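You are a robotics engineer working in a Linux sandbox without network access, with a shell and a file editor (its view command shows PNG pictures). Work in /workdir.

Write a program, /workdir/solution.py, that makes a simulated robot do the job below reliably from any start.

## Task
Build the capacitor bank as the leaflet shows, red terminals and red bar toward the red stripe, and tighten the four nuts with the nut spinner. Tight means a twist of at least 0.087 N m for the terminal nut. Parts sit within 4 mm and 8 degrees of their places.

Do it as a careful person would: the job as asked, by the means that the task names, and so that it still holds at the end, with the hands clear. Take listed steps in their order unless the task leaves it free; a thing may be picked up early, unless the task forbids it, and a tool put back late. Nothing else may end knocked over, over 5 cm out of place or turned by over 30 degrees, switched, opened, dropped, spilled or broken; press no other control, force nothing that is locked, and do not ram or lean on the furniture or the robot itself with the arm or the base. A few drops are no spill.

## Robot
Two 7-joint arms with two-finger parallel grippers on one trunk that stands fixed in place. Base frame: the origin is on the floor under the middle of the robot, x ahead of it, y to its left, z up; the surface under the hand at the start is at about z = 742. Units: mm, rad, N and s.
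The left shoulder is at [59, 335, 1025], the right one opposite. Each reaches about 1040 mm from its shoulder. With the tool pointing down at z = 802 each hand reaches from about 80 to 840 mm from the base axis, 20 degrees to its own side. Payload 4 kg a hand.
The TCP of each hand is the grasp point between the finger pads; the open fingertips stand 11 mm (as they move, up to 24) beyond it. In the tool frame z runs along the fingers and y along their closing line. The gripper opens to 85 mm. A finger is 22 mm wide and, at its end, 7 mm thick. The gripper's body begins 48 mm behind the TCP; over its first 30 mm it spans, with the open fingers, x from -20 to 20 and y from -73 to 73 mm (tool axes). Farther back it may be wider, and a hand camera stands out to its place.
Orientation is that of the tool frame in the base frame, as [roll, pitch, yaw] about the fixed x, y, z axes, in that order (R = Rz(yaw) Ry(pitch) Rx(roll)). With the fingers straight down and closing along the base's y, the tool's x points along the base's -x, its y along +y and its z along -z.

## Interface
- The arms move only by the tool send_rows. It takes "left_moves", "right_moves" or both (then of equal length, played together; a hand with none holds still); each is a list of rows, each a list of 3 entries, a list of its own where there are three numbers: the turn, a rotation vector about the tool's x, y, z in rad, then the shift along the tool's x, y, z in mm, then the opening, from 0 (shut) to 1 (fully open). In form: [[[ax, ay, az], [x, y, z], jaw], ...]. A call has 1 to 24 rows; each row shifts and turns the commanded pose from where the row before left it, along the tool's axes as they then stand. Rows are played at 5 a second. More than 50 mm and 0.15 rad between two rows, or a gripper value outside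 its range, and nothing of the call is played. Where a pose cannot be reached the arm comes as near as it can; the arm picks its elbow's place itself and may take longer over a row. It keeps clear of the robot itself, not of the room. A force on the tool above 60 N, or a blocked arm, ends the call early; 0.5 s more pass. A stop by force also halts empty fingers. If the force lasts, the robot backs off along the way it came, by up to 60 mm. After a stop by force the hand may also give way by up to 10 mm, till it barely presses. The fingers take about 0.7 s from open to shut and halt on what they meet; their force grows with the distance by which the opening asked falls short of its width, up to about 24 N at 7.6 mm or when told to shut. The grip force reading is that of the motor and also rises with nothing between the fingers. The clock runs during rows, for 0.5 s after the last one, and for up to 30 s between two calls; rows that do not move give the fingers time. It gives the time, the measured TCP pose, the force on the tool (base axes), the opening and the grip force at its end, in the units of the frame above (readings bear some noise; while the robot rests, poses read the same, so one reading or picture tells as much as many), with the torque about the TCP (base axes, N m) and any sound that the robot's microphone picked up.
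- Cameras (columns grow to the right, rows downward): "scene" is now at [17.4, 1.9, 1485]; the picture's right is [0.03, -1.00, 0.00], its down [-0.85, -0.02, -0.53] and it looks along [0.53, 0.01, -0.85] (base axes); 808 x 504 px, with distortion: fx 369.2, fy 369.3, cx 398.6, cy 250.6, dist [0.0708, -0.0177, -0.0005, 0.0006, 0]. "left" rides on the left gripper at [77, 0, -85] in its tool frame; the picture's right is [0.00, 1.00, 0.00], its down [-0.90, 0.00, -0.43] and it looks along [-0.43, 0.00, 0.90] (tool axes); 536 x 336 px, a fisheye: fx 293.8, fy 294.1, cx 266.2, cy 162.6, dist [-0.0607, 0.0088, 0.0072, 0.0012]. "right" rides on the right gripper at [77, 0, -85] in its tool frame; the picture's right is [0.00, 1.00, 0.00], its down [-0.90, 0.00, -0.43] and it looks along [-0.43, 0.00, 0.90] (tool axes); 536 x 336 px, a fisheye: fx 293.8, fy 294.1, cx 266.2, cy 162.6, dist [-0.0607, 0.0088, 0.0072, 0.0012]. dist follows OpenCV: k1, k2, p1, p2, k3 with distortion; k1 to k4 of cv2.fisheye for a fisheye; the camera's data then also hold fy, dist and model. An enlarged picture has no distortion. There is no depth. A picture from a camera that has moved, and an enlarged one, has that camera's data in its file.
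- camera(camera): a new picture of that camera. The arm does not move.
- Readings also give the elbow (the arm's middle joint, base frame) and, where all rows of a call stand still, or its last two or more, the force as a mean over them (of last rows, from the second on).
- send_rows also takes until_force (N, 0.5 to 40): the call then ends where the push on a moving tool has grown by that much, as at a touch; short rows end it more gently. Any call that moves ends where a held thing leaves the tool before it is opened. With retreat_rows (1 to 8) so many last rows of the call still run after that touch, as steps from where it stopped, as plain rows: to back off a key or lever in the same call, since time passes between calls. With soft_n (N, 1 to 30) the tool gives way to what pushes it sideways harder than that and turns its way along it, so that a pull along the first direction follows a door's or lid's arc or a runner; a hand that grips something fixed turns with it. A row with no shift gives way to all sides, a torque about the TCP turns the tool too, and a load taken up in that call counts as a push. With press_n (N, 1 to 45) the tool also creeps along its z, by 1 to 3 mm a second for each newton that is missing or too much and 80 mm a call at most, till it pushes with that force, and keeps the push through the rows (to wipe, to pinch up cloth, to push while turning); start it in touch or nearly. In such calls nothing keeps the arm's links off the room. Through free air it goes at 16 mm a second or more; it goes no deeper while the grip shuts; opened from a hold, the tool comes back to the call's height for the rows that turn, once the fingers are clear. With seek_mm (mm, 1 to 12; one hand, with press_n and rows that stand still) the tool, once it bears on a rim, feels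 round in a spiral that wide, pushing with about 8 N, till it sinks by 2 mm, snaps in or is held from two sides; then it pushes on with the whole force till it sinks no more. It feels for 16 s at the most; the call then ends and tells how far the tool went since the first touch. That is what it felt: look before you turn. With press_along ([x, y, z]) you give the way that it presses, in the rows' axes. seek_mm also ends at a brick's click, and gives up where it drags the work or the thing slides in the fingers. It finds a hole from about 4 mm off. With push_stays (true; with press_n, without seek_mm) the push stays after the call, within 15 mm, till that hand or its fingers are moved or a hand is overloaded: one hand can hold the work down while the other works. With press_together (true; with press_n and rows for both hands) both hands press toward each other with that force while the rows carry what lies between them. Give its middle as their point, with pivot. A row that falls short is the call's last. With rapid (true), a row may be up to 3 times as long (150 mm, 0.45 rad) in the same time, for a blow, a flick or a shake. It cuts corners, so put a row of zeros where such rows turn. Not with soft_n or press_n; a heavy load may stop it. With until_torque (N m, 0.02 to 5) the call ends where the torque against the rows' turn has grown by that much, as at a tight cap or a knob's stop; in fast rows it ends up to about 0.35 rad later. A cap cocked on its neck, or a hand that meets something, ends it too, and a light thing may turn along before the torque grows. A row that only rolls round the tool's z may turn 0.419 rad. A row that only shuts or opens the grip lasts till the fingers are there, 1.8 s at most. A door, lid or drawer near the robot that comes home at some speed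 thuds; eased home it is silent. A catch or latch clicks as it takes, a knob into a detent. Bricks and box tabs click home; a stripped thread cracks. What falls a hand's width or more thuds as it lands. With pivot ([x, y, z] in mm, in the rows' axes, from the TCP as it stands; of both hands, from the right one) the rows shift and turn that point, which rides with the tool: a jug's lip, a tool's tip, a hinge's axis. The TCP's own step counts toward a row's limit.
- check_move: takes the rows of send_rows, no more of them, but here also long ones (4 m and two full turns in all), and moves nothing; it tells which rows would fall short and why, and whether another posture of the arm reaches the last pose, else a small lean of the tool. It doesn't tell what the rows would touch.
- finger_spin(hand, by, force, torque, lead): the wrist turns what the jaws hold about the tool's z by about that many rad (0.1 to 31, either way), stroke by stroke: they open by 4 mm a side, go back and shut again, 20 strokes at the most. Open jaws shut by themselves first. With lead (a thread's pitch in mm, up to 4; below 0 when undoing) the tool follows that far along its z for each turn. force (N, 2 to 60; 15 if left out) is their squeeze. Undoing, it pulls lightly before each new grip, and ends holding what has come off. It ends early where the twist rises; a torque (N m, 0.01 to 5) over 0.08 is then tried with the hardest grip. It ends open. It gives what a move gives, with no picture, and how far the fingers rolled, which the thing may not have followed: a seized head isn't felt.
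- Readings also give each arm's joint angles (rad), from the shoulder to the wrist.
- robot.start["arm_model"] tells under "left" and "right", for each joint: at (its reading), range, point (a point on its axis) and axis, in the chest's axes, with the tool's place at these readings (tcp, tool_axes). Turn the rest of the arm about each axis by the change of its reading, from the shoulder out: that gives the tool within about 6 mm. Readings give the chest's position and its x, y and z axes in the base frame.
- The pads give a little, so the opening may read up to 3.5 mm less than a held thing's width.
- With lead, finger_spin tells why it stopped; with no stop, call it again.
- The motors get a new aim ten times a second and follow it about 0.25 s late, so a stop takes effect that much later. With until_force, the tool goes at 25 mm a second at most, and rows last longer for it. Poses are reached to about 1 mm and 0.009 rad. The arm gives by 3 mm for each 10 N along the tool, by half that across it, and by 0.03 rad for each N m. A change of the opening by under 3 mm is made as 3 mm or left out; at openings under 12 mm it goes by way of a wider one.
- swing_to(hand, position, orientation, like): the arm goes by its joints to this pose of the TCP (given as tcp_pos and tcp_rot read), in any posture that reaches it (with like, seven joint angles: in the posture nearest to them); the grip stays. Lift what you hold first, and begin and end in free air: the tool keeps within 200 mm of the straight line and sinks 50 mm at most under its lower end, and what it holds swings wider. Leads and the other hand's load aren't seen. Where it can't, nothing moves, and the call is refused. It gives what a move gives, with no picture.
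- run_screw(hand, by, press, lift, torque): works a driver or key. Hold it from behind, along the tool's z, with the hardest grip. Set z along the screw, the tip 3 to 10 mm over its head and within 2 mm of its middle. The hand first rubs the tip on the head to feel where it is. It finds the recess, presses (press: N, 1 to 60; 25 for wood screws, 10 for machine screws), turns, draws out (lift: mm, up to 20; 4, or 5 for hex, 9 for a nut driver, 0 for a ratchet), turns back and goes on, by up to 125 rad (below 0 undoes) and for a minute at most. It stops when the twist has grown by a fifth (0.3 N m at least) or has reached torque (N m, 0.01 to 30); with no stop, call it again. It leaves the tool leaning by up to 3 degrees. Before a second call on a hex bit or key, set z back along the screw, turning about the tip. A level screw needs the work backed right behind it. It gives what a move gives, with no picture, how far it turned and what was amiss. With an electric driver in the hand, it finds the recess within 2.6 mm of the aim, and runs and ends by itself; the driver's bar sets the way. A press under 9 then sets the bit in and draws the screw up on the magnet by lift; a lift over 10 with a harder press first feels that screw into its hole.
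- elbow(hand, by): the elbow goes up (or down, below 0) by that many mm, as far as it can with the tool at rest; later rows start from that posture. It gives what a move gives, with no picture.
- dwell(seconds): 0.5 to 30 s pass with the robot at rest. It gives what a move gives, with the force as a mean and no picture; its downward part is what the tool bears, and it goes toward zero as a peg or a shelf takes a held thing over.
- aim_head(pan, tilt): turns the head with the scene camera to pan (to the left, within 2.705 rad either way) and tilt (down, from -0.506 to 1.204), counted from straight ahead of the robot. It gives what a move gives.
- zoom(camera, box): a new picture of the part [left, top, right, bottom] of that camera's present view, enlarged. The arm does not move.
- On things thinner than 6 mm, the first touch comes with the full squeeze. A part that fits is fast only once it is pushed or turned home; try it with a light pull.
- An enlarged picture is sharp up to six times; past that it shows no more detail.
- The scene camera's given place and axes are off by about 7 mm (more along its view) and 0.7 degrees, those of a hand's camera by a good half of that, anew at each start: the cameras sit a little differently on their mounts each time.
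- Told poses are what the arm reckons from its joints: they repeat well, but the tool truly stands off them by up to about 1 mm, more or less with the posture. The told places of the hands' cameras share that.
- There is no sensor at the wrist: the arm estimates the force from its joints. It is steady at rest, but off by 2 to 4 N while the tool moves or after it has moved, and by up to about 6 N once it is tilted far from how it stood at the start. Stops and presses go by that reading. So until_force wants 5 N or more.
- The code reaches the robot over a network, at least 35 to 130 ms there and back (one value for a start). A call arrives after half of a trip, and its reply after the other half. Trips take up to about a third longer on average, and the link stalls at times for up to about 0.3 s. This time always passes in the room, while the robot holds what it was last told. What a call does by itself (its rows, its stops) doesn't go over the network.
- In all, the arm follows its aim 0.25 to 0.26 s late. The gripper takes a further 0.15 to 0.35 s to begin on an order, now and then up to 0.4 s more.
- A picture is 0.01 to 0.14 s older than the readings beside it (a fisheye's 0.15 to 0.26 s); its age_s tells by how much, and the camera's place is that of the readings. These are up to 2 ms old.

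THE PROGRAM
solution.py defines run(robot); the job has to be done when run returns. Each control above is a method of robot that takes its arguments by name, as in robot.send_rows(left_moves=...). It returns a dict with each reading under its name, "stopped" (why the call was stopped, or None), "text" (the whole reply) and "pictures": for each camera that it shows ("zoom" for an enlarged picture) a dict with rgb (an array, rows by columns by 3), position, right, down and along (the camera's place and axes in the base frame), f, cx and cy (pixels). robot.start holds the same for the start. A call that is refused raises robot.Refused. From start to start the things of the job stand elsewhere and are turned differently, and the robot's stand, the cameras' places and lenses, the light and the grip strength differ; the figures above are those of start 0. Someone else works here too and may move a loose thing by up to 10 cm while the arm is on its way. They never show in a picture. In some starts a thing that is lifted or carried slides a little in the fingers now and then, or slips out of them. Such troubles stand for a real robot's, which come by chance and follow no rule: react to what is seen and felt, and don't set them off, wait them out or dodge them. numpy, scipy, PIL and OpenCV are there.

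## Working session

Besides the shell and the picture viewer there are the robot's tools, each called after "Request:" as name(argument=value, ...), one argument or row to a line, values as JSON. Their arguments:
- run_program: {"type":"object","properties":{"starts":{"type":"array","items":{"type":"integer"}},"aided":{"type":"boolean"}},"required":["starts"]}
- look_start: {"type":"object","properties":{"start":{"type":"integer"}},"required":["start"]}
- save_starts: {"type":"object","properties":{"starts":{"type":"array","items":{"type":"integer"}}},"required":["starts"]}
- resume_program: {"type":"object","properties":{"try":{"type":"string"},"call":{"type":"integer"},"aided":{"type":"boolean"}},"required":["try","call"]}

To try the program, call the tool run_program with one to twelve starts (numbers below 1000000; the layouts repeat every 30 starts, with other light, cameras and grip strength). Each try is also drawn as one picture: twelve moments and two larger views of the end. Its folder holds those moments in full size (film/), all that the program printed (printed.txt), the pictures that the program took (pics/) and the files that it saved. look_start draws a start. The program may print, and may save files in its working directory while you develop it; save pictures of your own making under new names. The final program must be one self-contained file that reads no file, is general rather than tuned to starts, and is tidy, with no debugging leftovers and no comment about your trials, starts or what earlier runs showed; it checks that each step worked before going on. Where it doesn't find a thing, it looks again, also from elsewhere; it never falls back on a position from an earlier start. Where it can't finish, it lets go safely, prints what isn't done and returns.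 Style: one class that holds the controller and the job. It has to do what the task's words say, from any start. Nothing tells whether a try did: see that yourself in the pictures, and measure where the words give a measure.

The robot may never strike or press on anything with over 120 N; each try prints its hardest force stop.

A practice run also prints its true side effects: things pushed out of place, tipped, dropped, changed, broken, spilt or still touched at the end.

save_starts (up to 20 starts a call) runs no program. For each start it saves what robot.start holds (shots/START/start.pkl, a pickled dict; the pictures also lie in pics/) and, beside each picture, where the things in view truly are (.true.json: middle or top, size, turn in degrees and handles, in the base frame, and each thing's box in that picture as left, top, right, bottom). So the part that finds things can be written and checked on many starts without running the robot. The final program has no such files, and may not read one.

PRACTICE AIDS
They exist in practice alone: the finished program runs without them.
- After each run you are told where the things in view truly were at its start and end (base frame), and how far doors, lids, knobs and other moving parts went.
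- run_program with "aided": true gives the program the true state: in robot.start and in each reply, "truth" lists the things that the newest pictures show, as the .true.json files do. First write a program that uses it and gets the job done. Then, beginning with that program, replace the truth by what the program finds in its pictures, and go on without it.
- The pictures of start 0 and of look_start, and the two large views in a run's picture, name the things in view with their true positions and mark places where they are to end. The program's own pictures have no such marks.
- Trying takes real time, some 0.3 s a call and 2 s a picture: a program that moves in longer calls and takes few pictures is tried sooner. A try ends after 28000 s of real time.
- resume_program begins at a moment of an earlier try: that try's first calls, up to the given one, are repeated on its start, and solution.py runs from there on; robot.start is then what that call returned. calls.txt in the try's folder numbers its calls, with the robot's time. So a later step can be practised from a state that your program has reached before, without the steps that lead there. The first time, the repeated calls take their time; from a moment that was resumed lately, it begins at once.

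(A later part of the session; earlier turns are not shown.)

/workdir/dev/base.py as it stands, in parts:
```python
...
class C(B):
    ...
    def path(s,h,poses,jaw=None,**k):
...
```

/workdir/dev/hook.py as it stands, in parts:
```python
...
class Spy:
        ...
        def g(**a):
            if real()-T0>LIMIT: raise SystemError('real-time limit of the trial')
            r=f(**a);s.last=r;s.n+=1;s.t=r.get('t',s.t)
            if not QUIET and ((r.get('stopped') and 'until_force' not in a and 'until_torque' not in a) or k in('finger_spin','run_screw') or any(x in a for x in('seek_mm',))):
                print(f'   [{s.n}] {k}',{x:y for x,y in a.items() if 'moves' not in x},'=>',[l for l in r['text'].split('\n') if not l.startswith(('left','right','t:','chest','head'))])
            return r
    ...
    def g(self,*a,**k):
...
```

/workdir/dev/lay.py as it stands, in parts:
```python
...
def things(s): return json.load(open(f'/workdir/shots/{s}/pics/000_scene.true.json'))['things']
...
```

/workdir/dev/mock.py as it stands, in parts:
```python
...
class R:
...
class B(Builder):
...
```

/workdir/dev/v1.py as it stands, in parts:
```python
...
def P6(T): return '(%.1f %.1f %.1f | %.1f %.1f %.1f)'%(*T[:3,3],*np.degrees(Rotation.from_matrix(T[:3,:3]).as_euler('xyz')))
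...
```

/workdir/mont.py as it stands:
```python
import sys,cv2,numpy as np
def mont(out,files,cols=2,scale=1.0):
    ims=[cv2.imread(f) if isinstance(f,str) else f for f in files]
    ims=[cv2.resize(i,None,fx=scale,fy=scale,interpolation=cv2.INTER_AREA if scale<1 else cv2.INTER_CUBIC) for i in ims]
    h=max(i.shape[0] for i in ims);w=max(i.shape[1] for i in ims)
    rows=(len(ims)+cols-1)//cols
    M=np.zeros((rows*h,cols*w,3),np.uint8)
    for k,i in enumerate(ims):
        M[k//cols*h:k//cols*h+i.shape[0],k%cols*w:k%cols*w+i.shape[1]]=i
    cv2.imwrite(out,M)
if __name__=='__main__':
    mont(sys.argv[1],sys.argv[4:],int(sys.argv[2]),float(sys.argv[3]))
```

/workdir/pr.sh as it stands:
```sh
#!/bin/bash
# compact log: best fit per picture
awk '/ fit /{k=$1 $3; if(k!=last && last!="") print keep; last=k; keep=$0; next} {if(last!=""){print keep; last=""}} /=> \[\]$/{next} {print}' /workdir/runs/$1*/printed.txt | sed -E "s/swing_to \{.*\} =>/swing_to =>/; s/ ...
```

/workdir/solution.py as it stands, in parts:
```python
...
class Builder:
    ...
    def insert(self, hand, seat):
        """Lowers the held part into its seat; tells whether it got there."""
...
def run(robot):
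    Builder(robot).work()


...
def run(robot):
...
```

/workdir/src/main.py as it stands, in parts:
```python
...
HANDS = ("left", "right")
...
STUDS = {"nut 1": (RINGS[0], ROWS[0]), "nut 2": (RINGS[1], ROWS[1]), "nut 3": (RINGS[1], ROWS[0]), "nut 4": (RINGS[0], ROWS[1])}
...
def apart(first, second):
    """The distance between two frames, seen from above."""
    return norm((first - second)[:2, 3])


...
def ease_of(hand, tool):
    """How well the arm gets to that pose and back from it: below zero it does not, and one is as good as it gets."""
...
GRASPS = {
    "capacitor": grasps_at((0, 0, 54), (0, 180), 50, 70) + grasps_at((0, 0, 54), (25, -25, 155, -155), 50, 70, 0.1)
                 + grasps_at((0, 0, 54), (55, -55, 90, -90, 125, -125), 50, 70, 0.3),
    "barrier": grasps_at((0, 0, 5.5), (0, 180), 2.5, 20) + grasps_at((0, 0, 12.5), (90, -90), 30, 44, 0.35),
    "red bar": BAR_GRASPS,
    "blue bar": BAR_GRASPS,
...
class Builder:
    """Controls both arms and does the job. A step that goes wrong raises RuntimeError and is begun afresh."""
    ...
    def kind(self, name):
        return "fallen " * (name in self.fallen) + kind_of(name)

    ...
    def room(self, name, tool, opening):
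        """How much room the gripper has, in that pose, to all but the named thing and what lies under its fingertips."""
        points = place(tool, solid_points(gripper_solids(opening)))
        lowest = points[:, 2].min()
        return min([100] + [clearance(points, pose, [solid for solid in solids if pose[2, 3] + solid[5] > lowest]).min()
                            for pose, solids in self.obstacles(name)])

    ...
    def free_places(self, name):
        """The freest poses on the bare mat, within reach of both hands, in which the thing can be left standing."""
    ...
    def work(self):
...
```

```bash
cd /workdir/dev && cat > m5.py <<'EOF'
import mock,sys,time
from mock import *
from v1 import P6
def why(b,name):
    k=b.kind(name);P=b.things[name];print('WHY',name,k,P6(P),{n:P6(T) for n,T in b.things.items() if apart(T,P)<170 and n!=name and n not in STUDS})
    for h in HANDS: print('  ',h,[(round(ease_of(h,P@g.frame),1),round(b.room(name,P@g.frame,g.opening)),round(b.room(name,P@g.frame,g.width))) for g in GRASPS[k][:8]])
    print('   free',len(b.free_places(name)))
    raise SystemExit
rel=Builder.relocate
def relocate(s,name,ways):
    t=time.time()
    try: rel(s,name,ways);print('relocate took',round(time.time()-t,1))
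    except RuntimeError as e:
        if 'neither' in str(e): why(s,name)
        raise
Builder.relocate=relocate
for seed in map(int,sys.argv[3:]):
    r=mock.r=R(seed%15,seed,float(sys.argv[1]),int(sys.argv[2]));b=B(r);print('---',seed);main.print=lambda *a:None
    try: b.work()
    except SystemExit: pass
EOF
(timeout 500 python3 -u m5.py 0.03 0 3 5 8 > /tmp/m1.txt 2>&1 & timeout 500 python3 -u m5.py 0.03 0 9 10 > /tmp/m2.txt 2>&1; wait); cat /tmp/m1.txt /tmp/m2.txt | cut -c1-600
```

```text
--- 3
WHY spinner spinner (570.4 92.9 755.3 | 0.0 2.2 -14.5) {'plate': '(543.0 170.0 742.0 | 0.0 0.0 159.0)', 'holder': '(468.0 -16.0 742.0 | 0.0 0.0 -75.0)', 'capacitor 1': '(571.9 158.9 747.0 | 0.0 0.0 159.0)', 'capacitor 2': '(514.1 181.1 747.0 | 0.0 0.0 159.0)', 'barrier': '(543.0 170.0 827.0 | 0.0 0.0 159.0)', 'red bar': '(546.9 180.3 832.3 | 0.0 0.0 159.0)', 'blue bar': '(539.1 159.7 832.3 | 0.0 0.0 -21.0)', 'leaflet': '(698.2 17.2 742.0 | -27.0 0.0 -95.0)'}
   left [(1, -20, -21)]
   right [(1, -20, -21)]
   free 64
--- 5
WHY capacitor 2 fallen capacitor (291.8 -13.2 742.0 | 0.0 0.0 -83.9) {'plate': '(401.0 -86.0 742.0 | 0.0 0.0 -76.0)', 'capacitor 1': '(393.5 -55.9 747.0 | 0.0 0.0 -76.0)'}
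   left [(1, -1, 0)]
   right [(np.float64(0.8), -1, 0)]
   free 64
--- 8
WHY spinner spinner (303.3 40.1 755.3 | -0.0 2.2 6.8) {'plate': '(314.0 -8.0 742.0 | 0.0 0.0 23.0)', 'capacitor 1': '(285.5 -20.1 747.0 | 0.0 0.0 23.0)', 'capacitor 2': '(342.5 4.1 747.0 | 0.0 0.0 23.0)', 'barrier': '(314.0 -8.0 827.0 | 0.0 0.0 -157.0)', 'red bar': '(318.3 -18.1 832.3 | 0.0 0.0 23.0)', 'blue bar': '(309.7 2.1 832.3 | 0.0 0.0 -157.0)'}
   left [(1, -17, -16)]
   right [(1, -17, -16)]
   free 64
--- 9
relocate took 18.6
WHY spinner spinner (485.5 -123.1 755.3 | 0.0 2.2 -146.7) {'plate': '(454.0 -51.0 742.0 | 0.0 0.0 -92.0)', 'holder': '(598.0 -23.0 742.0 | 0.0 0.0 -86.0)', 'capacitor 1': '(455.1 -20.0 747.0 | 0.0 0.0 -92.0)', 'capacitor 2': '(452.9 -82.0 747.0 | 0.0 0.0 -92.0)', 'barrier': '(454.0 -51.0 827.0 | 0.0 0.0 88.0)', 'red bar': '(443.0 -50.6 832.3 | 0.0 0.0 -92.0)', 'blue bar': '(465.0 -51.4 832.3 | 0.0 0.0 88.0)'}
   left [(1, -21, -22)]
   right [(np.float64(-0.2), -21, -22)]
   free 64
--- 10
WHY spinner spinner (493.5 -96.3 755.3 | 0.0 2.2 -98.6) {'plate': '(439.0 -58.0 742.0 | 0.0 0.0 91.0)', 'holder': '(549.0 -4.0 742.0 | 0.0 0.0 -91.0)', 'capacitor 1': '(439.5 -89.0 747.0 | 0.0 0.0 91.0)', 'capacitor 2': '(438.5 -27.0 747.0 | 0.0 0.0 91.0)', 'barrier': '(439.0 -58.0 827.0 | 0.0 0.0 -89.0)', 'red bar': '(450.0 -57.8 832.3 | 0.0 0.0 91.0)', 'blue bar': '(428.0 -58.2 832.3 | 0.0 0.0 -89.0)'}
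   left [(1, -24, -22)]
   right [(1, -24, -22)]
   free 64
```

```bash
mkdir -p /tmp/hk && cd /tmp/hk && rm -f * && cat > hk.py <<'EOF'
import sys,importlib.util
spec=importlib.util.spec_from_file_location('main','/workdir/solution.py');m=importlib.util.module_from_spec(spec);sys.modules['main']=m;spec.loader.exec_module(m)
hooked=m.locate
sys.path.insert(0,'/workdir/dev')
import mock,numpy as np
m._locate=mock.locate;m.locate=hooked;m.overlay=lambda *a:np.zeros((4,4,3),np.uint8);m.show=m.overlay
rd=mock.R.rd
def rd2(s,stop=None):
    r=rd(s,stop);r['text']=stop or '';r['t']=s.t;r['left_force']=r['right_force']=[0,0,0];return r
mock.R.rd=rd2
m.Builder.zoom=mock.B.zoom
r=mock.r=mock.R(6,6,.015,0);r.log=r.log
class X(m.Spy):
    log=r.log
m.Spy=X
m.run(r)
EOF
python3 hk.py; tail -5 log.txt | cut -c1-200; grep -c . log.txt; grep stroke log.txt | head -3
```

```text
[155] Trouble: the red bar has slipped out of the left hand
[743] The bank is built and its four nuts are tight.
[738 t1585 r19] sees left (369.0 37.5 829.8 | -180.0 0.0 -179.0) [plate, nut 3, nut 2] -> True
=== MARK straighten ('capacitor 2',) True call 739 t 1586.1000000000063 r 20
[742 t1593 r20] clear_hands -> None
=== MARK finish () True call 743 t 1594.0000000000064 r 20
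>>> The bank is built and its four nuts are tight.
378
[457 t790 r11] stroke nut 1 w1.0 L(-0.0 -0.0 -11.9) T(0.9 0.7 -11.6) idle 0.03 z 841.1 True 
[461 t809 r12] stroke nut 1 w1.0 L(0.0 -0.0 -11.8) T(0.7 0.6 -11.8) idle 0.01 z 840.3 True 
[465 t828 r12] stroke nut 1 w1.0 L(0.1 0.0 -11.7) T(0.6 0.6 -11.8) idle 0.00 z 839.4 True 
```

Request:
run_program(
  starts=[150,151,152,153,154,155,156,157,158,159,160,161],
  aided=true,
)

```text
start 150: the program ran to its end; ended at 851 s after 388 calls; force stops 0; side effects: none; picture: runs/021_start150/film.png
truly, at the start (base frame, mm): capacitor clamp plate middle [458.0, 44.0, 756.0], turned -27.0 degrees; brown stud capacitor middle [624.0, 276.0, 790.0], turned 128.0 degrees; brown stud capacitor middle [430.0, -85.0, 790.0], turned 20.0 degrees; cream insulating barrier middle [557.0, -91.0, 753.0], turned -140.0 degrees; red bus bar middle [663.0, 118.0, 755.0], turned 105.0 degrees; blue bus bar middle [368.0, 235.0, 755.0], turned -158.0 degrees; terminal nut middle [579.0, 133.0, 760.0], turned -90.0 degrees; terminal nut middle [579.0, 91.0, 760.0], turned -90.0 degrees; terminal nut middle [579.0, 49.0, 760.0], turned -90.0 degrees; terminal nut middle [579.0, 7.0, 760.0], turned -90.0 degrees; nut spinner middle [492.0, -218.0, 757.0], turned 10.0 degrees; wooden peg holder middle [579.0, 70.0, 752.0], turned -90.0 degrees; yellow test lead middle [445.0, -373.0, 744.0]; tested charger middle [682.0, -400.0, 786.0], turned -90.0 degrees; capacitor bank leaflet middle [806.0, 117.0, 874.0], turned -86.0 degrees; green test lead middle [335.0, -373.0, 744.0]
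truly, at the end (base frame, mm): capacitor clamp plate middle [458.0, 44.0, 756.0], turned -27.0 degrees; brown stud capacitor middle [485.0, 30.0, 795.0], turned -28.0 degrees; brown stud capacitor middle [430.0, 58.0, 795.0], turned -28.0 degrees; cream insulating barrier middle [457.0, 44.0, 838.0], turned 154.0 degrees; red bus bar middle [615.0, 195.0, 744.0], turned 109.0 degrees; blue bus bar middle [368.0, 235.0, 755.0], turned -158.0 degrees; terminal nut middle [579.0, 133.0, 760.0], turned -90.0 degrees; terminal nut middle [579.0, 91.0, 760.0], turned -90.0 degrees; terminal nut middle [579.0, 49.0, 760.0], turned -90.0 degrees; terminal nut middle [579.0, 7.0, 760.0], turned -90.0 degrees; green banana plug middle [358.0, -522.0, 748.0], turned -90.0 degrees; yellow banana plug middle [422.0, -522.0, 748.0], turned -90.0 degrees; green banana plug middle [312.0, -522.0, 748.0], turned -90.0 degrees; yellow banana plug middle [468.0, -522.0, 748.0], turned -90.0 degrees; green test lead middle [335.0, -373.0, 744.0]
[185] Trouble: the red bar is not where it was
[207] Trouble: the red bar has slipped out of the left hand
[235] Trouble: the fingers did not get hold of the red bar
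[263] Trouble: the fingers did not get hold of the red bar
[293] Trouble: the fingers did not get hold of the red bar
[320] Trouble: the fingers did not get hold of the red bar
[349] Trouble: the fingers did not get hold of the red bar
[382] Trouble: the fingers did not get hold of the red bar
[388] Not done: mounting the red bar; mounting the blue bar; starting nut 1; starting nut 2; starting nut 3; starting nut 4; straightening the capacitor 1;

start 151: the program ran to its end; ended at 2028 s after 1258 calls; force stops 0; side effects: none; picture: runs/021_start151/film.png
truly, at the start (base frame, mm): capacitor clamp plate middle [405.0, 76.0, 756.0], turned -100.0 degrees; brown stud capacitor middle [432.0, 218.0, 790.0], turned 10.0 degrees; brown stud capacitor middle [265.0, 259.0, 790.0], turned 57.0 degrees; cream insulating barrier middle [484.0, 314.0, 753.0], turned -86.0 degrees; red bus bar middle [277.0, 156.0, 755.0], turned 65.0 degrees; blue bus bar middle [324.0, -80.0, 755.0], turned 133.0 degrees; terminal nut middle [551.0, 65.0, 760.0], turned -84.0 degrees; terminal nut middle [556.0, 24.0, 760.0], turned -84.0 degrees; terminal nut middle [560.0, -18.0, 760.0], turned -84.0 degrees; terminal nut middle [565.0, -60.0, 760.0], turned -84.0 degrees; wooden peg holder middle [558.0, 3.0, 752.0], turned -84.0 degrees; nut spinner middle [495.0, -202.0, 757.0], turned -7.0 degrees; capacitor bank leaflet middle [744.0, 24.0, 874.0], turned -86.0 degrees
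truly, at the end (base frame, mm): capacitor clamp plate middle [383.0, 95.0, 756.0], turned -134.0 degrees; brown stud capacitor middle [362.0, 72.0, 795.0], turned -129.0 degrees; brown stud capacitor middle [404.0, 117.0, 795.0], turned -140.0 degrees; cream insulating barrier middle [383.0, 95.0, 838.0], turned -133.0 degrees; red bus bar middle [374.0, 102.0, 846.0], turned -133.0 degrees; blue bus bar middle [391.0, 87.0, 846.0], turned 47.0 degrees; terminal nut middle [397.0, 126.0, 837.0], turned -98.0 degrees; terminal nut middle [371.0, 65.0, 841.0], turned 37.0 degrees; terminal nut middle [354.0, 79.0, 842.0], turned -43.0 degrees; terminal nut middle [411.0, 109.0, 837.0], turned -169.0 degrees; yellow banana plug middle [372.0, -522.0, 748.0], turned -90.0 degrees; yellow banana plug middle [418.0, -522.0, 748.0], turned -90.0 degrees; green banana plug middle [308.0, -522.0, 748.0], turned -90.0 degrees; yellow test lead middle [395.0, -373.0, 744.0]; green banana plug middle [262.0, -522.0, 748.0], turned -90.0 degrees
[190] Trouble: the fingers met something on their way to the red bar
[1057] Trouble: the nut 4 would not get tight
[1258] The bank is built and its four nuts are tight.

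start 152: the program ran to its end; ended at 1789 s after 1010 calls; force stops 0; side effects: none; picture: runs/021_start152/film.png
truly, at the start (base frame, mm): capacitor clamp plate middle [399.0, 156.0, 756.0], turned 94.0 degrees; brown stud capacitor middle [575.0, 232.0, 790.0], turned 165.0 degrees; brown stud capacitor middle [361.0, 316.0, 790.0], turned -159.0 degrees; cream insulating barrier middle [275.0, 126.0, 753.0], turned 67.0 degrees; red bus bar middle [418.0, -23.0, 755.0], turned 11.0 degrees; blue bus bar middle [490.0, -67.0, 755.0], turned 96.0 degrees; terminal nut middle [531.0, 148.0, 760.0], turned -95.0 degrees; terminal nut middle [527.0, 106.0, 760.0], turned -95.0 degrees; terminal nut middle [524.0, 64.0, 760.0], turned -95.0 degrees; terminal nut middle [520.0, 22.0, 760.0], turned -95.0 degrees; nut spinner middle [334.0, -73.0, 757.0], turned 0.0 degrees; wooden peg holder middle [525.0, 85.0, 752.0], turned -95.0 degrees; capacitor bank leaflet middle [754.0, 146.0, 874.0], turned -84.0 degrees
truly, at the end (base frame, mm): capacitor clamp plate middle [396.0, 158.0, 756.0], turned 97.0 degrees; brown stud capacitor middle [392.0, 178.0, 819.0], turned 100.0 degrees; brown stud capacitor middle [399.0, 117.0, 819.0], turned 100.0 degrees; cream insulating barrier middle [396.0, 146.0, 862.0], turned 96.0 degrees; red bus bar middle [407.0, 151.0, 870.0], turned 96.0 degrees; blue bus bar middle [385.0, 145.0, 870.0], turned -84.0 degrees; terminal nut middle [410.0, 119.0, 861.0], turned -49.0 degrees; terminal nut middle [382.0, 176.0, 861.0], turned -69.0 degrees; terminal nut middle [403.0, 180.0, 861.0], turned -37.0 degrees; terminal nut middle [388.0, 115.0, 861.0], turned -104.0 degrees; yellow banana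 plug middle [372.0, -522.0, 748.0], turned -91.0 degrees; yellow banana plug middle [417.0, -522.0, 748.0], turned -90.0 degrees; green banana plug middle [307.0, -522.0, 748.0], turned -90.0 degrees; yellow test lead middle [395.0, -373.0, 744.0]; green banana plug middle [262.0, -522.0, 748.0], turned -91.0 degrees
[221] Trouble: the fingers met something on their way to the blue bar
[966] Trouble: the plate or the nut 1 or the nut 4 is not seen in its place
[1005] Trouble: the plate or the nut 1 or the nut 4 is not seen in its place
[1010] Not done: straightening the capacitor 1; straightening the capacitor 2

start 153: the program ran to its end; ended at 2780 s after 1799 calls; force stops 0; side effects: none; picture: runs/021_start153/film.png
truly, at the start (base frame, mm): capacitor clamp plate middle [543.0, 170.0, 756.0], turned 159.0 degrees; brown stud capacitor middle [338.0, -100.0, 790.0], turned -147.0 degrees; brown stud capacitor middle [366.0, 200.0, 790.0], turned -5.0 degrees; cream insulating barrier middle [578.0, -191.0, 753.0], turned 168.0 degrees; red bus bar middle [436.0, -162.0, 755.0], turned 81.0 degrees; blue bus bar middle [336.0, -18.0, 755.0], turned -165.0 degrees; terminal nut middle [452.0, 45.0, 760.0], turned -75.0 degrees; terminal nut middle [463.0, 5.0, 760.0], turned -75.0 degrees; terminal nut middle [474.0, -36.0, 760.0], turned -75.0 degrees; terminal nut middle [485.0, -76.0, 760.0], turned -75.0 degrees; nut spinner middle [389.0, -275.0, 757.0], turned 4.0 degrees; wooden peg holder middle [468.0, -15.0, 752.0], turned -75.0 degrees
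truly, at the end (base frame, mm): capacitor clamp plate middle [509.0, 221.0, 756.0], turned -51.0 degrees; brown stud capacitor middle [484.0, 242.0, 806.0], turned -50.0 degrees; brown stud capacitor middle [523.0, 194.0, 808.0], turned -52.0 degrees; cream insulating barrier middle [498.0, 214.0, 849.0], turned -51.0 degrees; red bus bar middle [488.0, 206.0, 856.0], turned -52.0 degrees; blue bus bar middle [505.0, 221.0, 859.0], turned 128.0 degrees; terminal nut middle [470.0, 231.0, 847.0], turned 119.0 degrees; terminal nut middle [526.0, 197.0, 851.0], turned 54.0 degrees; terminal nut middle [509.0, 184.0, 848.0], turned 154.0 degrees; terminal nut middle [486.0, 245.0, 855.0], turned -136.0 degrees; green test lead middle [335.0, -473.0, 744.0]; yellow test lead middle [445.0, -473.0, 744.0]
[1128] Trouble: the nut 3 would not get tight
[1228] Trouble: the nut 4 is not seen on its stud
[1377] Trouble: the fingers did not get hold of the nut 4
[1449] Trouble: neither hand can get at the nut 4
[1517] Trouble: neither hand can get at the nut 4
[1585] Trouble: neither hand can get at the nut 4
[1657] Trouble: neither hand can get at the nut 4
[1725] Trouble: neither hand can get at the nut 4
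[1797] Trouble: neither hand can get at the nut 4
[1799] Not done: tightening nut 4; laying the spinner back; straightening the capacitor 1; straightening the capacitor 2

start 154: the program ran to its end; ended at 2476 s after 1319 calls; force stops 0; side effects: none; picture: runs/021_start154/film.png
truly, at the start (base frame, mm): capacitor clamp plate middle [446.0, 252.0, 756.0], turned -111.0 degrees; brown stud capacitor middle [325.0, 103.0, 790.0], turned -77.0 degrees; brown stud capacitor middle [352.0, -97.0, 790.0], turned 126.0 degrees; cream insulating barrier middle [446.0, -158.0, 753.0], turned 90.0 degrees; red bus bar middle [578.0, -66.0, 755.0], turned 123.0 degrees; blue bus bar middle [260.0, -126.0, 755.0], turned 91.0 degrees; terminal nut middle [485.0, 47.0, 760.0], turned -91.0 degrees; terminal nut middle [485.0, 5.0, 760.0], turned -91.0 degrees; terminal nut middle [484.0, -37.0, 760.0], turned -91.0 degrees; terminal nut middle [483.0, -79.0, 760.0], turned -91.0 degrees; wooden peg holder middle [484.0, -16.0, 752.0], turned -91.0 degrees; nut spinner middle [421.0, -260.0, 757.0], turned -5.0 degrees; capacitor bank leaflet middle [759.0, 32.0, 874.0], turned -89.0 degrees
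truly, at the end (base frame, mm): capacitor clamp plate middle [447.0, 253.0, 756.0], turned -111.0 degrees; brown stud capacitor middle [366.0, -62.0, 790.0], turned 2.0 degrees; brown stud capacitor middle [428.0, -59.0, 790.0], turned 6.0 degrees; cream insulating barrier middle [396.0, -61.0, 833.0], turned -178.0 degrees; red bus bar middle [399.0, -71.0, 841.0], turned 2.0 degrees; blue bus bar middle [397.0, -49.0, 841.0], turned -179.0 degrees; terminal nut middle [367.0, -73.0, 832.0], turned 88.0 degrees; terminal nut middle [427.0, -48.0, 832.0], turned 125.0 degrees; terminal nut middle [430.0, -70.0, 835.0], turned 53.0 degrees; terminal nut middle [366.0, -51.0, 832.0], turned 108.0 degrees; yellow test lead middle [395.0, -423.0, 744.0]; yellow banana plug middle [372.0, -572.0, 748.0], turned -91.0 degrees; yellow banana plug middle [417.0, -572.0, 748.0], turned -90.0 degrees; green test lead middle [285.0, -423.0, 744.0]; green banana plug middle [307.0, -572.0, 748.0], turned -90.0 degrees
[113] Trouble: the capacitor 2 has slipped out of the left hand
[161] Trouble: the barrier is not where it was
[381] Trouble: the nut 3 has slipped out of the left hand
[400] Trouble: neither hand can get at the nut 3
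[487] Trouble: the nut 3 has slipped out of the left hand
[1275] Trouble: the plate or the nut 1 or the nut 4 is not seen in its place
[1314] Trouble: the plate or the nut 1 or the nut 4 is not seen in its place
[1319] Not done: straightening the capacitor 1; straightening the capacitor 2

start 155: the program ran to its end; ended at 2323 s after 1305 calls; force stops 0; side effects: none; picture: runs/021_start155/film.png
truly, at the start (base frame, mm): capacitor clamp plate middle [401.0, -86.0, 756.0], turned -76.0 degrees; brown stud capacitor middle [557.0, 9.0, 790.0], turned -108.0 degrees; brown stud capacitor middle [516.0, -113.0, 790.0], turned -12.0 degrees; cream insulating barrier middle [595.0, -201.0, 753.0], turned -14.0 degrees; red bus bar middle [529.0, 118.0, 755.0], turned 172.0 degrees; blue bus bar middle [379.0, -341.0, 755.0], turned 112.0 degrees; nut spinner middle [564.0, -356.0, 757.0], turned 9.0 degrees; wooden peg holder middle [634.0, 16.0, 752.0], turned -94.0 degrees; yellow test lead middle [495.0, -523.0, 744.0]; capacitor bank leaflet middle [857.0, 28.0, 874.0], turned -90.0 degrees; green test lead middle [385.0, -523.0, 744.0]
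truly, at the end (base frame, mm): capacitor clamp plate middle [392.0, -91.0, 756.0], turned -82.0 degrees; brown stud capacitor middle [400.0, -73.0, 821.0], turned -86.0 degrees; brown stud capacitor middle [405.0, -131.0, 808.0], turned -80.0 degrees; cream insulating barrier middle [414.0, -112.0, 856.0], turned -86.0 degrees; red bus bar middle [405.0, -114.0, 866.0], turned -86.0 degrees; blue bus bar middle [426.0, -113.0, 863.0], turned 93.0 degrees; terminal nut middle [401.0, -82.0, 864.0], turned -103.0 degrees; terminal nut middle [425.0, -140.0, 846.0], turned -65.0 degrees; terminal nut middle [405.0, -146.0, 855.0], turned -46.0 degrees; terminal nut middle [424.0, -80.0, 863.0], turned -51.0 degrees; green test lead middle [385.0, -523.0, 744.0]
[914] Trouble: the nut 3 is not seen on its stud
[1046] Trouble: the fingers met something on their way to the nut 3
[1127] Trouble: the fingers did not get hold of the nut 3
[1161] Trouble: the fingers did not get hold of the nut 3
[1195] Trouble: the fingers did not get hold of the nut 3
[1228] Trouble: the fingers did not get hold of the nut 3
[1268] Trouble: the fingers did not get hold of the nut 3
[1299] Trouble: the fingers did not get hold of the nut 3
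[1305] Not done: tightening nut 3; tightening nut 4; laying the spinner back; straightening the capacitor 1; straightening the capacitor 2

start 156: the program ran to its end; ended at 2577 s after 1472 calls; force stops 0; side effects: none; picture: runs/021_start156/film.png
truly, at the start (base frame, mm): capacitor clamp plate middle [400.0, 38.0, 756.0], turned -179.0 degrees; brown stud capacitor middle [272.0, -121.0, 790.0], turned -65.0 degrees; brown stud capacitor middle [264.0, 2.0, 790.0], turned -46.0 degrees; cream insulating barrier middle [468.0, -121.0, 753.0], turned 84.0 degrees; red bus bar middle [309.0, -191.0, 755.0], turned 161.0 degrees; blue bus bar middle [403.0, -165.0, 755.0], turned -77.0 degrees; terminal nut middle [564.0, 51.0, 760.0], turned -102.0 degrees; terminal nut middle [555.0, 10.0, 760.0], turned -102.0 degrees; terminal nut middle [546.0, -31.0, 760.0], turned -102.0 degrees; terminal nut middle [538.0, -72.0, 760.0], turned -102.0 degrees; wooden peg holder middle [551.0, -10.0, 752.0], turned -102.0 degrees; capacitor bank leaflet middle [740.0, -6.0, 874.0], turned -100.0 degrees; nut spinner middle [344.0, -274.0, 757.0], turned 11.0 degrees
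truly, at the end (base frame, mm): capacitor clamp plate middle [410.0, -1.0, 756.0], turned -121.0 degrees; brown stud capacitor middle [394.0, -27.0, 795.0], turned -119.0 degrees; brown stud capacitor middle [426.0, 25.0, 795.0], turned -120.0 degrees; cream insulating barrier middle [410.0, -1.0, 838.0], turned 59.0 degrees; red bus bar middle [400.0, 5.0, 846.0], turned -121.0 degrees; blue bus bar middle [420.0, -5.0, 846.0], turned 59.0 degrees; terminal nut middle [416.0, 31.0, 837.0], turned -59.0 degrees; terminal nut middle [404.0, -32.0, 837.0], turned -27.0 degrees; terminal nut middle [385.0, -22.0, 837.0], turned 27.0 degrees; terminal nut middle [435.0, 20.0, 837.0], turned -123.0 degrees; yellow test lead middle [395.0, -473.0, 744.0]; green test lead middle [285.0, -473.0, 744.0]
[793] Trouble: the nut 1 would not get tight
[1318] Trouble: the nut 4 is not seen on its stud
[1443] Trouble: the plate or the nut 1 or the nut 4 is not seen in its place
[1472] The bank is built and its four nuts are tight.

start 157: the program ran to its end; ended at 2615 s after 1640 calls; force stops 0; side effects: none; picture: runs/021_start157/film.png
truly, at the start (base frame, mm): capacitor clamp plate middle [369.0, 132.0, 756.0], turned -5.0 degrees; brown stud capacitor middle [429.0, -34.0, 790.0], turned 99.0 degrees; brown stud capacitor middle [560.0, 133.0, 790.0], turned -15.0 degrees; cream insulating barrier middle [553.0, -172.0, 753.0], turned -51.0 degrees; red bus bar middle [407.0, -160.0, 755.0], turned -65.0 degrees; blue bus bar middle [334.0, -137.0, 755.0], turned 76.0 degrees; terminal nut middle [579.0, 41.0, 760.0], turned -64.0 degrees; terminal nut middle [597.0, 3.0, 760.0], turned -64.0 degrees; terminal nut middle [634.0, -73.0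, 760.0], turned -64.0 degrees; nut spinner middle [516.0, -293.0, 757.0], turned -2.0 degrees; wooden peg holder middle [606.0, -16.0, 752.0], turned -64.0 degrees; capacitor bank leaflet middle [797.0, -76.0, 874.0], turned -86.0 degrees; yellow test lead middle [445.0, -473.0, 744.0]
truly, at the end (base frame, mm): capacitor clamp plate middle [319.0, 94.0, 756.0], turned -116.0 degrees; brown stud capacitor middle [333.0, 123.0, 795.0], turned -113.0 degrees; brown stud capacitor middle [305.0, 67.0, 795.0], turned -115.0 degrees; cream insulating barrier middle [320.0, 95.0, 838.0], turned -116.0 degrees; red bus bar middle [309.0, 99.0, 846.0], turned -116.0 degrees; blue bus bar middle [329.0, 91.0, 846.0], turned 64.0 degrees; terminal nut middle [323.0, 127.0, 837.0], turned 134.0 degrees; terminal nut middle [315.0, 62.0, 843.0], turned 100.0 degrees; terminal nut middle [295.0, 71.0, 843.0], turned 99.0 degrees; terminal nut middle [343.0, 119.0, 840.0], turned 137.0 degrees; green test lead middle [335.0, -473.0, 744.0]; yellow test lead middle [445.0, -473.0, 744.0]
[85] Trouble: the capacitor 1 has slipped out of the left hand
[133] Trouble: the capacitor 2 is not where it was
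[268] Trouble: the blue bar has slipped out of the left hand
[323] Trouble: the blue bar has slipped out of the left hand
[349] Trouble: the blue bar has slipped out of the left hand
[376] Trouble: the blue bar has slipped out of the left hand
[578] Trouble: the nut 4 has slipped out of the right hand
[1085] Trouble: the nut 2 is not seen on its stud
[1152] Trouble: the fingers did not get hold of the nut 2
[1190] Trouble: the fingers did not get hold of the nut 2
[1228] Trouble: the fingers did not get hold of the nut 2
[1268] Trouble: the fingers did not get hold of the nut 2
[1305] Trouble: the fingers did not get hold of the nut 2
[1344] Trouble: the fingers did not get hold of the nut 2
[1638] Trouble: neither hand can get at the nut 2
[1640] Not done: tightening nut 2; tightening nut 3; tightening nut 4; laying the spinner back; straightening the capacitor 1; straightening the capacitor 2

start 158: the program ran to its end; ended at 2721 s after 1521 calls; force stops 0; side effects: none; picture: runs/021_start158/film.png
truly, at the start (base frame, mm): capacitor clamp plate middle [314.0, -8.0, 756.0], turned 23.0 degrees; brown stud capacitor middle [312.0, 232.0, 790.0], turned -40.0 degrees; brown stud capacitor middle [453.0, 26.0, 790.0], turned 89.0 degrees; cream insulating barrier middle [467.0, -140.0, 753.0], turned -104.0 degrees; red bus bar middle [435.0, 180.0, 755.0], turned 145.0 degrees; blue bus bar middle [587.0, -49.0, 755.0], turned 125.0 degrees; terminal nut middle [525.0, 181.0, 760.0], turned -52.0 degrees; terminal nut middle [550.0, 148.0, 760.0], turned -52.0 degrees; terminal nut middle [576.0, 115.0, 760.0], turned -52.0 degrees; terminal nut middle [602.0, 82.0, 760.0], turned -52.0 degrees; nut spinner middle [427.0,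 -227.0, 756.0], turned -3.0 degrees; capacitor bank leaflet middle [763.0, -25.0, 874.0], turned -90.0 degrees; tested charger middle [632.0, -400.0, 786.0], turned -90.0 degrees; yellow test lead middle [395.0, -373.0, 744.0]; wooden peg holder middle [563.0, 131.0, 752.0], turned -52.0 degrees; green test lead middle [285.0, -373.0, 744.0]
truly, at the end (base frame, mm): capacitor clamp plate middle [364.0, -2.0, 756.0], turned -92.0 degrees; brown stud capacitor middle [378.0, 27.0, 810.0], turned -85.0 degrees; brown stud capacitor middle [376.0, -35.0, 808.0], turned -92.0 degrees; cream insulating barrier middle [392.0, -6.0, 849.0], turned 88.0 degrees; red bus bar middle [385.0, -7.0, 861.0], turned -92.0 degrees; blue bus bar middle [405.0, -7.0, 853.0], turned 89.0 degrees; terminal nut middle [383.0, 24.0, 854.0], turned 130.0 degrees; terminal nut middle [401.0, -37.0, 844.0], turned 173.0 degrees; terminal nut middle [380.0, -37.0, 851.0], turned 97.0 degrees; terminal nut middle [405.0, 26.0, 851.0], turned -108.0 degrees; yellow banana plug middle [372.0, -522.0, 748.0], turned -90.0 degrees; yellow banana plug middle [418.0, -522.0, 748.0], turned -90.0 degrees; green banana plug middle [308.0, -522.0, 748.0], turned -90.0 degrees; yellow test lead middle [395.0, -373.0, 744.0]; green banana plug middle [262.0, -522.0, 748.0], turned -90.0 degrees
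[731] Trouble: the nut 1 would not get tight
[1137] Trouble: the nut 3 is not seen on its stud
[1209] Trouble: the nut 4 is not seen on its stud
[1275] Trouble: the fingers did not get hold of the nut 4
[1315] Trouble: the fingers did not get hold of the nut 4
[1356] Trouble: the fingers did not get hold of the nut 4
[1388] Trouble: the fingers met something on their way to the nut 4
[1430] Trouble: the fingers did not get hold of the nut 4
[1473] Trouble: the fingers did not get hold of the nut 4
[1515] Trouble: the fingers did not get hold of the nut 4
[1521] Not done: tightening nut 4; laying the spinner back; straightening the capacitor 1; straightening the capacitor 2

start 159: the program ran to its end; ended at 2021 s after 1105 calls; force stops 0; side effects: none; picture: runs/021_start159/film.png
truly, at the start (base frame, mm): capacitor clamp plate middle [454.0, -52.0, 756.0], turned -92.0 degrees; brown stud capacitor middle [551.0, 109.0, 790.0], turned -114.0 degrees; brown stud capacitor middle [545.0, 210.0, 790.0], turned 54.0 degrees; cream insulating barrier middle [538.0, -216.0, 753.0], turned 121.0 degrees; red bus bar middle [444.0, -208.0, 755.0], turned -123.0 degrees; blue bus bar middle [345.0, -120.0, 755.0], turned -4.0 degrees; terminal nut middle [593.0, 40.0, 760.0], turned -86.0 degrees; terminal nut middle [596.0, -2.0, 760.0], turned -86.0 degrees; terminal nut middle [600.0, -44.0, 760.0], turned -86.0 degrees; terminal nut middle [603.0, -86.0, 760.0], turned -86.0 degrees; nut spinner middle [422.0, -323.0, 756.0], turned -4.0 degrees; wooden peg holder middle [598.0, -23.0, 752.0], turned -86.0 degrees; yellow test lead middle [445.0, -473.0, 744.0]; green test lead middle [335.0, -473.0, 744.0]; capacitor bank leaflet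 middle [808.0, -116.0, 874.0], turned -88.0 degrees; tested charger middle [682.0, -500.0, 786.0], turned -90.0 degrees
truly, at the end (base frame, mm): capacitor clamp plate middle [459.0, -49.0, 756.0], turned -89.0 degrees; brown stud capacitor middle [458.0, -18.0, 795.0], turned -90.0 degrees; brown stud capacitor middle [459.0, -79.0, 795.0], turned -87.0 degrees; cream insulating barrier middle [459.0, -48.0, 838.0], turned -89.0 degrees; red bus bar middle [448.0, -50.0, 846.0], turned -89.0 degrees; blue bus bar middle [470.0, -48.0, 846.0], turned 90.0 degrees; terminal nut middle [447.0, -18.0, 837.0], turned -27.0 degrees; terminal nut middle [470.0, -79.0, 837.0], turned -16.0 degrees; terminal nut middle [448.0, -80.0, 837.0], turned -40.0 degrees; terminal nut middle [469.0, -18.0, 837.0], turned -41.0 degrees; green test lead middle [335.0, -473.0, 744.0]; yellow test lead middle [445.0, -473.0, 744.0]
[116] Trouble: the capacitor 2 has slipped out of the left hand
[186] Trouble: the barrier has slipped out of the right hand
[1105] The bank is built and its four nuts are tight.

start 160: the program ran to its end; ended at 2638 s after 1476 calls; force stops 0; side effects: none; picture: runs/021_start160/film.png
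truly, at the start (base frame, mm): capacitor clamp plate middle [439.0, -58.0, 756.0], turned 91.0 degrees; brown stud capacitor middle [508.0, 130.0, 790.0], turned 25.0 degrees; brown stud capacitor middle [341.0, -89.0, 790.0], turned -98.0 degrees; cream insulating barrier middle [618.0, -70.0, 753.0], turned -99.0 degrees; red bus bar middle [366.0, 221.0, 755.0], turned -98.0 degrees; blue bus bar middle [613.0, 74.0, 755.0], turned 122.0 degrees; nut spinner middle [501.0, -252.0, 757.0], turned 16.0 degrees; wooden peg holder middle [549.0, -4.0, 752.0], turned -91.0 degrees; yellow test lead middle [445.0, -423.0, 744.0]; green test lead middle [335.0, -423.0, 744.0]; capacitor bank leaflet middle [793.0, 95.0, 874.0], turned -97.0 degrees
truly, at the end (base frame, mm): capacitor clamp plate middle [436.0, -49.0, 756.0], turned 96.0 degrees; brown stud capacitor middle [445.0, -16.0, 808.0], turned 98.0 degrees; brown stud capacitor middle [453.0, -77.0, 810.0], turned 107.0 degrees; cream insulating barrier middle [464.0, -43.0, 849.0], turned -83.0 degrees; red bus bar middle [476.0, -41.0, 854.0], turned 96.0 degrees; blue bus bar middle [456.0, -45.0, 861.0], turned -84.0 degrees; terminal nut middle [457.0, -77.0, 854.0], turned -43.0 degrees; green test lead middle [335.0, -423.0, 744.0]; green banana plug middle [358.0, -572.0, 748.0], turned -90.0 degrees; yellow test lead middle [445.0, -423.0, 744.0]; yellow banana plug middle [422.0, -572.0, 748.0], turned -90.0 degrees; green banana plug middle [312.0, -572.0, 748.0], turned -90.0 degrees
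[78] Trouble: the capacitor 1 is not where it was
[149] Trouble: the capacitor 2 has slipped out of the left hand
[206] Trouble: the barrier has slipped out of the left hand
[1126] Trouble: the nut 3 would not get tight
[1412] Trouble: the plate or the nut 1 or the nut 4 is not seen in its place
[1471] Trouble: the plate or the nut 1 or the nut 4 is not seen in its place
[1476] Not done: straightening the capacitor 1; straightening the capacitor 2

start 161: the program ran to its end; ended at 2183 s after 1159 calls; force stops 0; side effects: none; picture: runs/021_start161/film.png
truly, at the start (base frame, mm): capacitor clamp plate middle [476.0, -17.0, 756.0], turned -94.0 degrees; brown stud capacitor middle [480.0, 173.0, 790.0], turned 164.0 degrees; brown stud capacitor middle [650.0, 72.0, 790.0], turned 152.0 degrees; cream insulating barrier middle [363.0, -222.0, 753.0], turned -13.0 degrees; red bus bar middle [693.0, -32.0, 755.0], turned 83.0 degrees; blue bus bar middle [358.0, -41.0, 755.0], turned -92.0 degrees; terminal nut middle [577.0, 13.0, 760.0], turned -90.0 degrees; terminal nut middle [577.0, -29.0, 760.0], turned -90.0 degrees; terminal nut middle [577.0, -71.0, 760.0], turned -90.0 degrees; terminal nut middle [577.0, -113.0, 760.0], turned -90.0 degrees; nut spinner middle [555.0, -195.0, 757.0], turned 17.0 degrees; wooden peg holder middle [577.0, -50.0, 752.0], turned -90.0 degrees; yellow test lead middle [445.0, -473.0, 744.0]; green test lead middle [335.0, -473.0, 744.0]
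truly, at the end (base frame, mm): capacitor clamp plate middle [476.0, -16.0, 756.0], turned -92.0 degrees; brown stud capacitor middle [476.0, 15.0, 795.0], turned -98.0 degrees; brown stud capacitor middle [475.0, -46.0, 795.0], turned -88.0 degrees; cream insulating barrier middle [476.0, -17.0, 838.0], turned 89.0 degrees; red bus bar middle [465.0, -15.0, 846.0], turned -92.0 degrees; blue bus bar middle [487.0, -17.0, 846.0], turned 88.0 degrees; terminal nut middle [465.0, 16.0, 837.0], turned -71.0 degrees; terminal nut middle [486.0, -46.0, 837.0], turned -54.0 degrees; terminal nut middle [464.0, -47.0, 837.0], turned -29.0 degrees; terminal nut middle [487.0, 13.0, 837.0], turned -14.0 degrees; green test lead middle [335.0, -473.0, 744.0]; yellow test lead middle [445.0, -473.0, 744.0]
[494] Trouble: the left hand did not arrive (out of reach)
[1159] The bank is built and its four nuts are tight.
```

```bash
cd /workdir && grep -E "stroke|>>>" runs/021_start152/log.txt | cut -c1-230 | sed -E 's/ t[0-9]+ r[0-9]+//; s/stroke //'
```

```text
>>> Trouble: the fingers met something on their way to the blue bar
[519] nut 1 w1.0 L(-0.7 1.4 -1.9) T(0.2 1.2 -2.0)@0.46! -0.07 -0.04 0.04 0.09 0.01 T(-0.5 -1.7 -11.7) idle 0.08 z 838.8 True 
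[529] nut 1 w1.0 L(0.7 -0.6 -2.6) T(0.5 -0.2 -2.6)@1.20! 0.04 -0.12 0.15 0.02 -0.02 T(-0.2 2.1 -3.6) idle 0.06 z 839.0 False 
[534] nut 1 w1.6 L(1.0 0.2 -3.2) T(0.3 -0.6 -4.3) idle 0.06 z 838.4 False 
[553] nut 1 w0.5 L(0.5 -0.6 -4.3) T(-0.1 -0.6 -4.9) idle 0.08 z 837.3 False 
[572] nut 1 w1.0 L(0.4 -0.3 -4.9) T(-0.1 0.1 -6.0) idle 0.10 z 836.7 False 
[592] nut 1 w1.6 L(0.0 0.0 -5.4) T(-0.6 -0.8 -10.9) idle 0.11 z 835.3 True 
[603] nut 1 w1.0 L(0.8 0.0 -10.5) T(-0.4 -1.4 -10.1)@2.30! 0.23 0.21 0.23 0.26 0.40 0.37 0.19 0.18 idle 0.11 z 834.9 True TIGHT
[638] nut 2 w1.0 L(-0.1 0.3 -1.1) T(0.3 0.4 -6.2)@0.28! 0.12 0.32 0.11 0.09 0.07 -0.06 0.32 0.07 0.03 -0.05 0.12 0.11 0.02 T(-2.5 2.7 -11.0) idle 0.12 z 839.6 True 
[643] nut 2 w1.0 L(1.3 -0.6 -1.8) T(-0.8 0.1 -2.7) idle 0.12 z 839.7 False 
[648] nut 2 w1.6 L(1.0 0.3 -2.6) T(-1.4 0.2 -3.7) idle 0.10 z 839.0 False 
[667] nut 2 w0.5 L(0.3 0.3 -3.5) T(-0.5 -0.2 -4.9) idle 0.12 z 838.1 False 
[686] nut 2 w1.0 L(0.4 1.2 -4.0) T(-0.6 -0.3 -11.0) idle 0.11 z 836.7 True 
[690] nut 2 w1.0 L(0.3 -0.1 -10.4) T(-0.2 0.0 -10.8) idle 0.10 z 835.8 True 
[701] nut 2 w1.0 L(0.4 -0.3 -10.5) T(1.6 -0.3 -10.7)@2.66! -0.03 0.11 0.46 0.30 0.38 0.35 0.41 0.35 idle 0.11 z 835.4 True TIGHT
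[722] nut 3 w1.0 L(-1.2 -0.3 -0.9) T(0.6 0.3 -2.1) idle 0.16 z 840.7 False 
[733] nut 3 w1.6 L(0.5 0.2 -10.4) T(0.2 -0.9 -10.6)@4.13! 0.03 0.07 -0.02 -0.05 0.06 T(0.2 -0.1 -10.7) idle 0.13 z 839.8 True 
[738] nut 3 w1.0 L(0.5 -0.9 -2.3) T(0.5 0.1 -10.5) idle 0.13 z 838.4 True 
[743] nut 3 w1.0 L(0.5 0.6 -10.6) T(0.5 0.0 -10.7) idle 0.13 z 837.5 True 
[770] nut 3 w1.0 L(-0.1 -0.1 -11.1) T(-0.3 -0.8 -11.3)@4.29! -0.00 -0.12 -0.15 -0.09 0.10 T(0.3 0.1 -11.3) idle 0.14 z 836.7 True 
[776] nut 3 w1.0 L(-0.4 0.6 -5.7) T(0.6 0.0 -11.3) idle 0.12 z 835.0 True 
[788] nut 3 w1.0 L(0.3 -0.3 -11.3) T(1.8 -0.5 -11.3)@1.02! -0.13 -0.04 0.18 0.14 0.29 0.37 0.25 0.27 0.34 idle 0.12 z 834.8 True TIGHT
[810] nut 4 w1.0 L(0.8 0.4 -1.5) T(-0.4 -0.6 -2.5) idle 0.14 z 840.1 False 
[816] nut 4 w1.6 L(1.6 0.5 -2.0) T(0.1 -0.4 -3.3) idle 0.14 z 839.5 False 
[837] nut 4 w0.5 L(0.1 -0.7 -2.6) T(-0.4 0.2 -3.8) idle 0.14 z 839.0 False 
[858] nut 4 w1.0 L(0.3 -0.3 -3.4) T(-0.2 -0.6 -4.5) idle 0.15 z 838.2 False 
[879] nut 4 w1.6 L(-0.1 -0.5 -4.0) T(-0.7 0.4 -10.2) idle 0.13 z 836.7 True 
[885] nut 4 w1.0 L(-0.3 -0.3 -4.8) T(-0.3 -0.1 -5.7) idle 0.13 z 836.8 False 
[897] nut 4 w1.6 L(-0.9 0.8 -5.4) T(-2.0 0.1 -10.2)@4.21! 0.20 0.42 0.36 0.34 0.38 0.44 0.36 0.31 idle 0.13 z 835.5 True TIGHT
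>>> Trouble: the plate or the nut 1 or the nut 4 is not seen in its place
>>> Trouble: the plate or the nut 1 or the nut 4 is not seen in its place
>>> Not done: straightening the capacitor 1; straightening the capacitor 2
```

```bash
cd /workdir && grep -E "stroke|>>>" runs/021_start151/log.txt | cut -c1-200 | sed -E 's/ t[0-9]+ r[0-9]+//; s/stroke //' | sed -n 14,62p
```

```text
[823] nut 3 w1.0 L(-0.4 0.8 -7.7) T(-0.2 0.9 -7.7)@0.38! 0.20 0.19 0.20 0.20 0.24 0.21 0.22 0.21 idle -0.08 z 834.1 False TIGHT
[851] nut 4 w1.0 L(-1.6 -0.4 1.8) T(-0.1 0.3 1.3)@1.14! 0.14 0.14 -0.07 0.04 0.03 0.09 T(-1.0 0.1 -8.2) idle -0.14 z 841.1 False 
[856] nut 4 w1.6 L(1.6 1.4 1.1) T(-0.6 -0.9 0.3) idle -0.13 z 841.1 False 
[875] nut 4 w0.5 L(-0.1 -0.1 0.4) T(-0.8 0.4 -7.9) idle -0.12 z 841.1 False 
[895] nut 4 w1.0 L(0.1 -0.3 -0.4) T(-0.6 0.1 -8.1) idle -0.13 z 840.9 False 
[926] nut 4 w1.6 L(-0.3 -0.0 -0.9) T(-1.0 0.2 -7.7)@5.22! 0.19 0.15 0.15 0.16 0.20 0.14 0.08 0.11 0.15 0.13 0.13 idle -0.10 z 840.3 False 
[947] nut 4 w0.5 L(0.7 0.0 -0.8) T(-1.0 -0.1 -7.9) idle -0.09 z 840.4 False 
[968] nut 4 w1.0 L(-1.1 -1.4 -1.6) T(-0.0 -0.2 -7.6) idle -0.09 z 839.6 False 
[989] nut 4 w1.6 L(0.0 -0.6 -2.1) T(-0.5 -0.0 -7.6) idle -0.07 z 839.2 False 
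[1027] nut 4 w0.5 L(0.3 0.4 -3.1) T(0.8 -1.4 -6.2)@3.01! 0.21 0.25 0.18 0.16 0.20 0.13 0.22 0.23 T(1.8 0.4 -7.2)@4.59! 0.42 0.50 0.49 0.47 0.53 0.49 0.51 0.54 T(-9.7 5.1 -7.4) idle 
>>> Trouble: the nut 4 would not get tight
[1127] nut 4 w1.0 L(-1.1 -0.0 -6.6) T(-2.0 -1.4 -6.8)@0.15! 0.12 0.24 0.37 0.38 0.35 0.26 0.29 0.40 idle -0.05 z 834.6 False TIGHT
>>> The bank is built and its four nuts are tight.
```

```bash
cd /workdir && ./pr.sh 021_start152 858 925 220 | grep -v "^\[.*sees"
```

```text
[858 t1546 r3590] stroke nut 4 w1.0 L(0.3 -0.3 -3.4) T(-0.2 -0.6 -4.5) idle 0.15 z 838.2 False 
   [862] fit nut q=1.00 (389.8 125.7 838.2 | -179.1) d=(-0.0 -0.2 0.0 | 9.6) T:nut(389,125,839|-59,0)
   [866] fit spinner q=0.94 (427.8 63.8 1010.0 | 82.6 89.0 115.1) d=(-0.3 0.1 -0.4 | -0.0 -0.2 -0.0) T:spinner(430,65,989|62,88)
[866 t1552 r3605] check_hold left -> (2.0 0.2 59.1 | -108.5 -88.9 18.5) [  4.36   1.02 193.37]
[879 t1582 r3687] stroke nut 4 w1.6 L(-0.1 -0.5 -4.0) T(-0.7 0.4 -10.2) idle 0.13 z 836.7 True 
[885 t1606 r3752] stroke nut 4 w1.0 L(-0.3 -0.3 -4.8) T(-0.3 -0.1 -5.7) idle 0.13 z 836.8 False 
[897 t1626 r3828] stroke nut 4 w1.6 L(-0.9 0.8 -5.4) T(-2.0 0.1 -10.2)@4.21! 0.20 0.42 0.36 0.34 0.38 0.44 0.36 0.31 idle 0.13 z 835.5 True TIGHT
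=== MARK tighten ('nut 4',) True call 898 t 1627.0 r 3831
   [904] fit spinner q=0.98 (413.9 -68.1 1030.7 | 80.5 88.1 -19.5) d=(-1.0 0.9 0.8 | 0.0 -0.2 0.9) T:spinner(413,-71,1010|-62,87)
[904 t1638 r3857] check_hold left -> (2.9 1.0 58.1 | -105.4 -88.0 15.4) [  7.33   2.23 192.28]
[909 t1650 r3877] approach right (410.0 -80.0 1030.0 | -80.0 90.0 0.0) -> -0.23 F [1.8, -1.6, 2.5] w 50.5
[913 t1654 r3883] grip right 0 -> 27.30 F [-3.5, 0.7, 1.7] w 27.3
[914 t1655 r3885] grip left 50 -> 50.50 F [0.9, -0.2, -1.2] w 50.5
[915 t1657 r3887] hand_over right grasp (410.0 -80.0 1030.0 | -80.0 90.0 0.0) -> None
   [923] fit spinner q=0.80 (312.7 -73.3 782.0 | -0.2 8.8 0.2) d=(-1.9 -0.2 -3.1 | -0.0 6.7 0.0) T:spinner(337,-73,787|0,6)
[923 t1677 r3918] check_hold right -> (-1.9 0.2 16.7 | 180.0 -6.7 -0.0) [131.49   0.16  32.43]
[925 t1681 r3924] approach right (315.2 -73.0 766.1 | -180.0 -4.6 -0.0) 6 2 -> 2.30 F [-0.6, 1.1, 2.6] w 26.5
```

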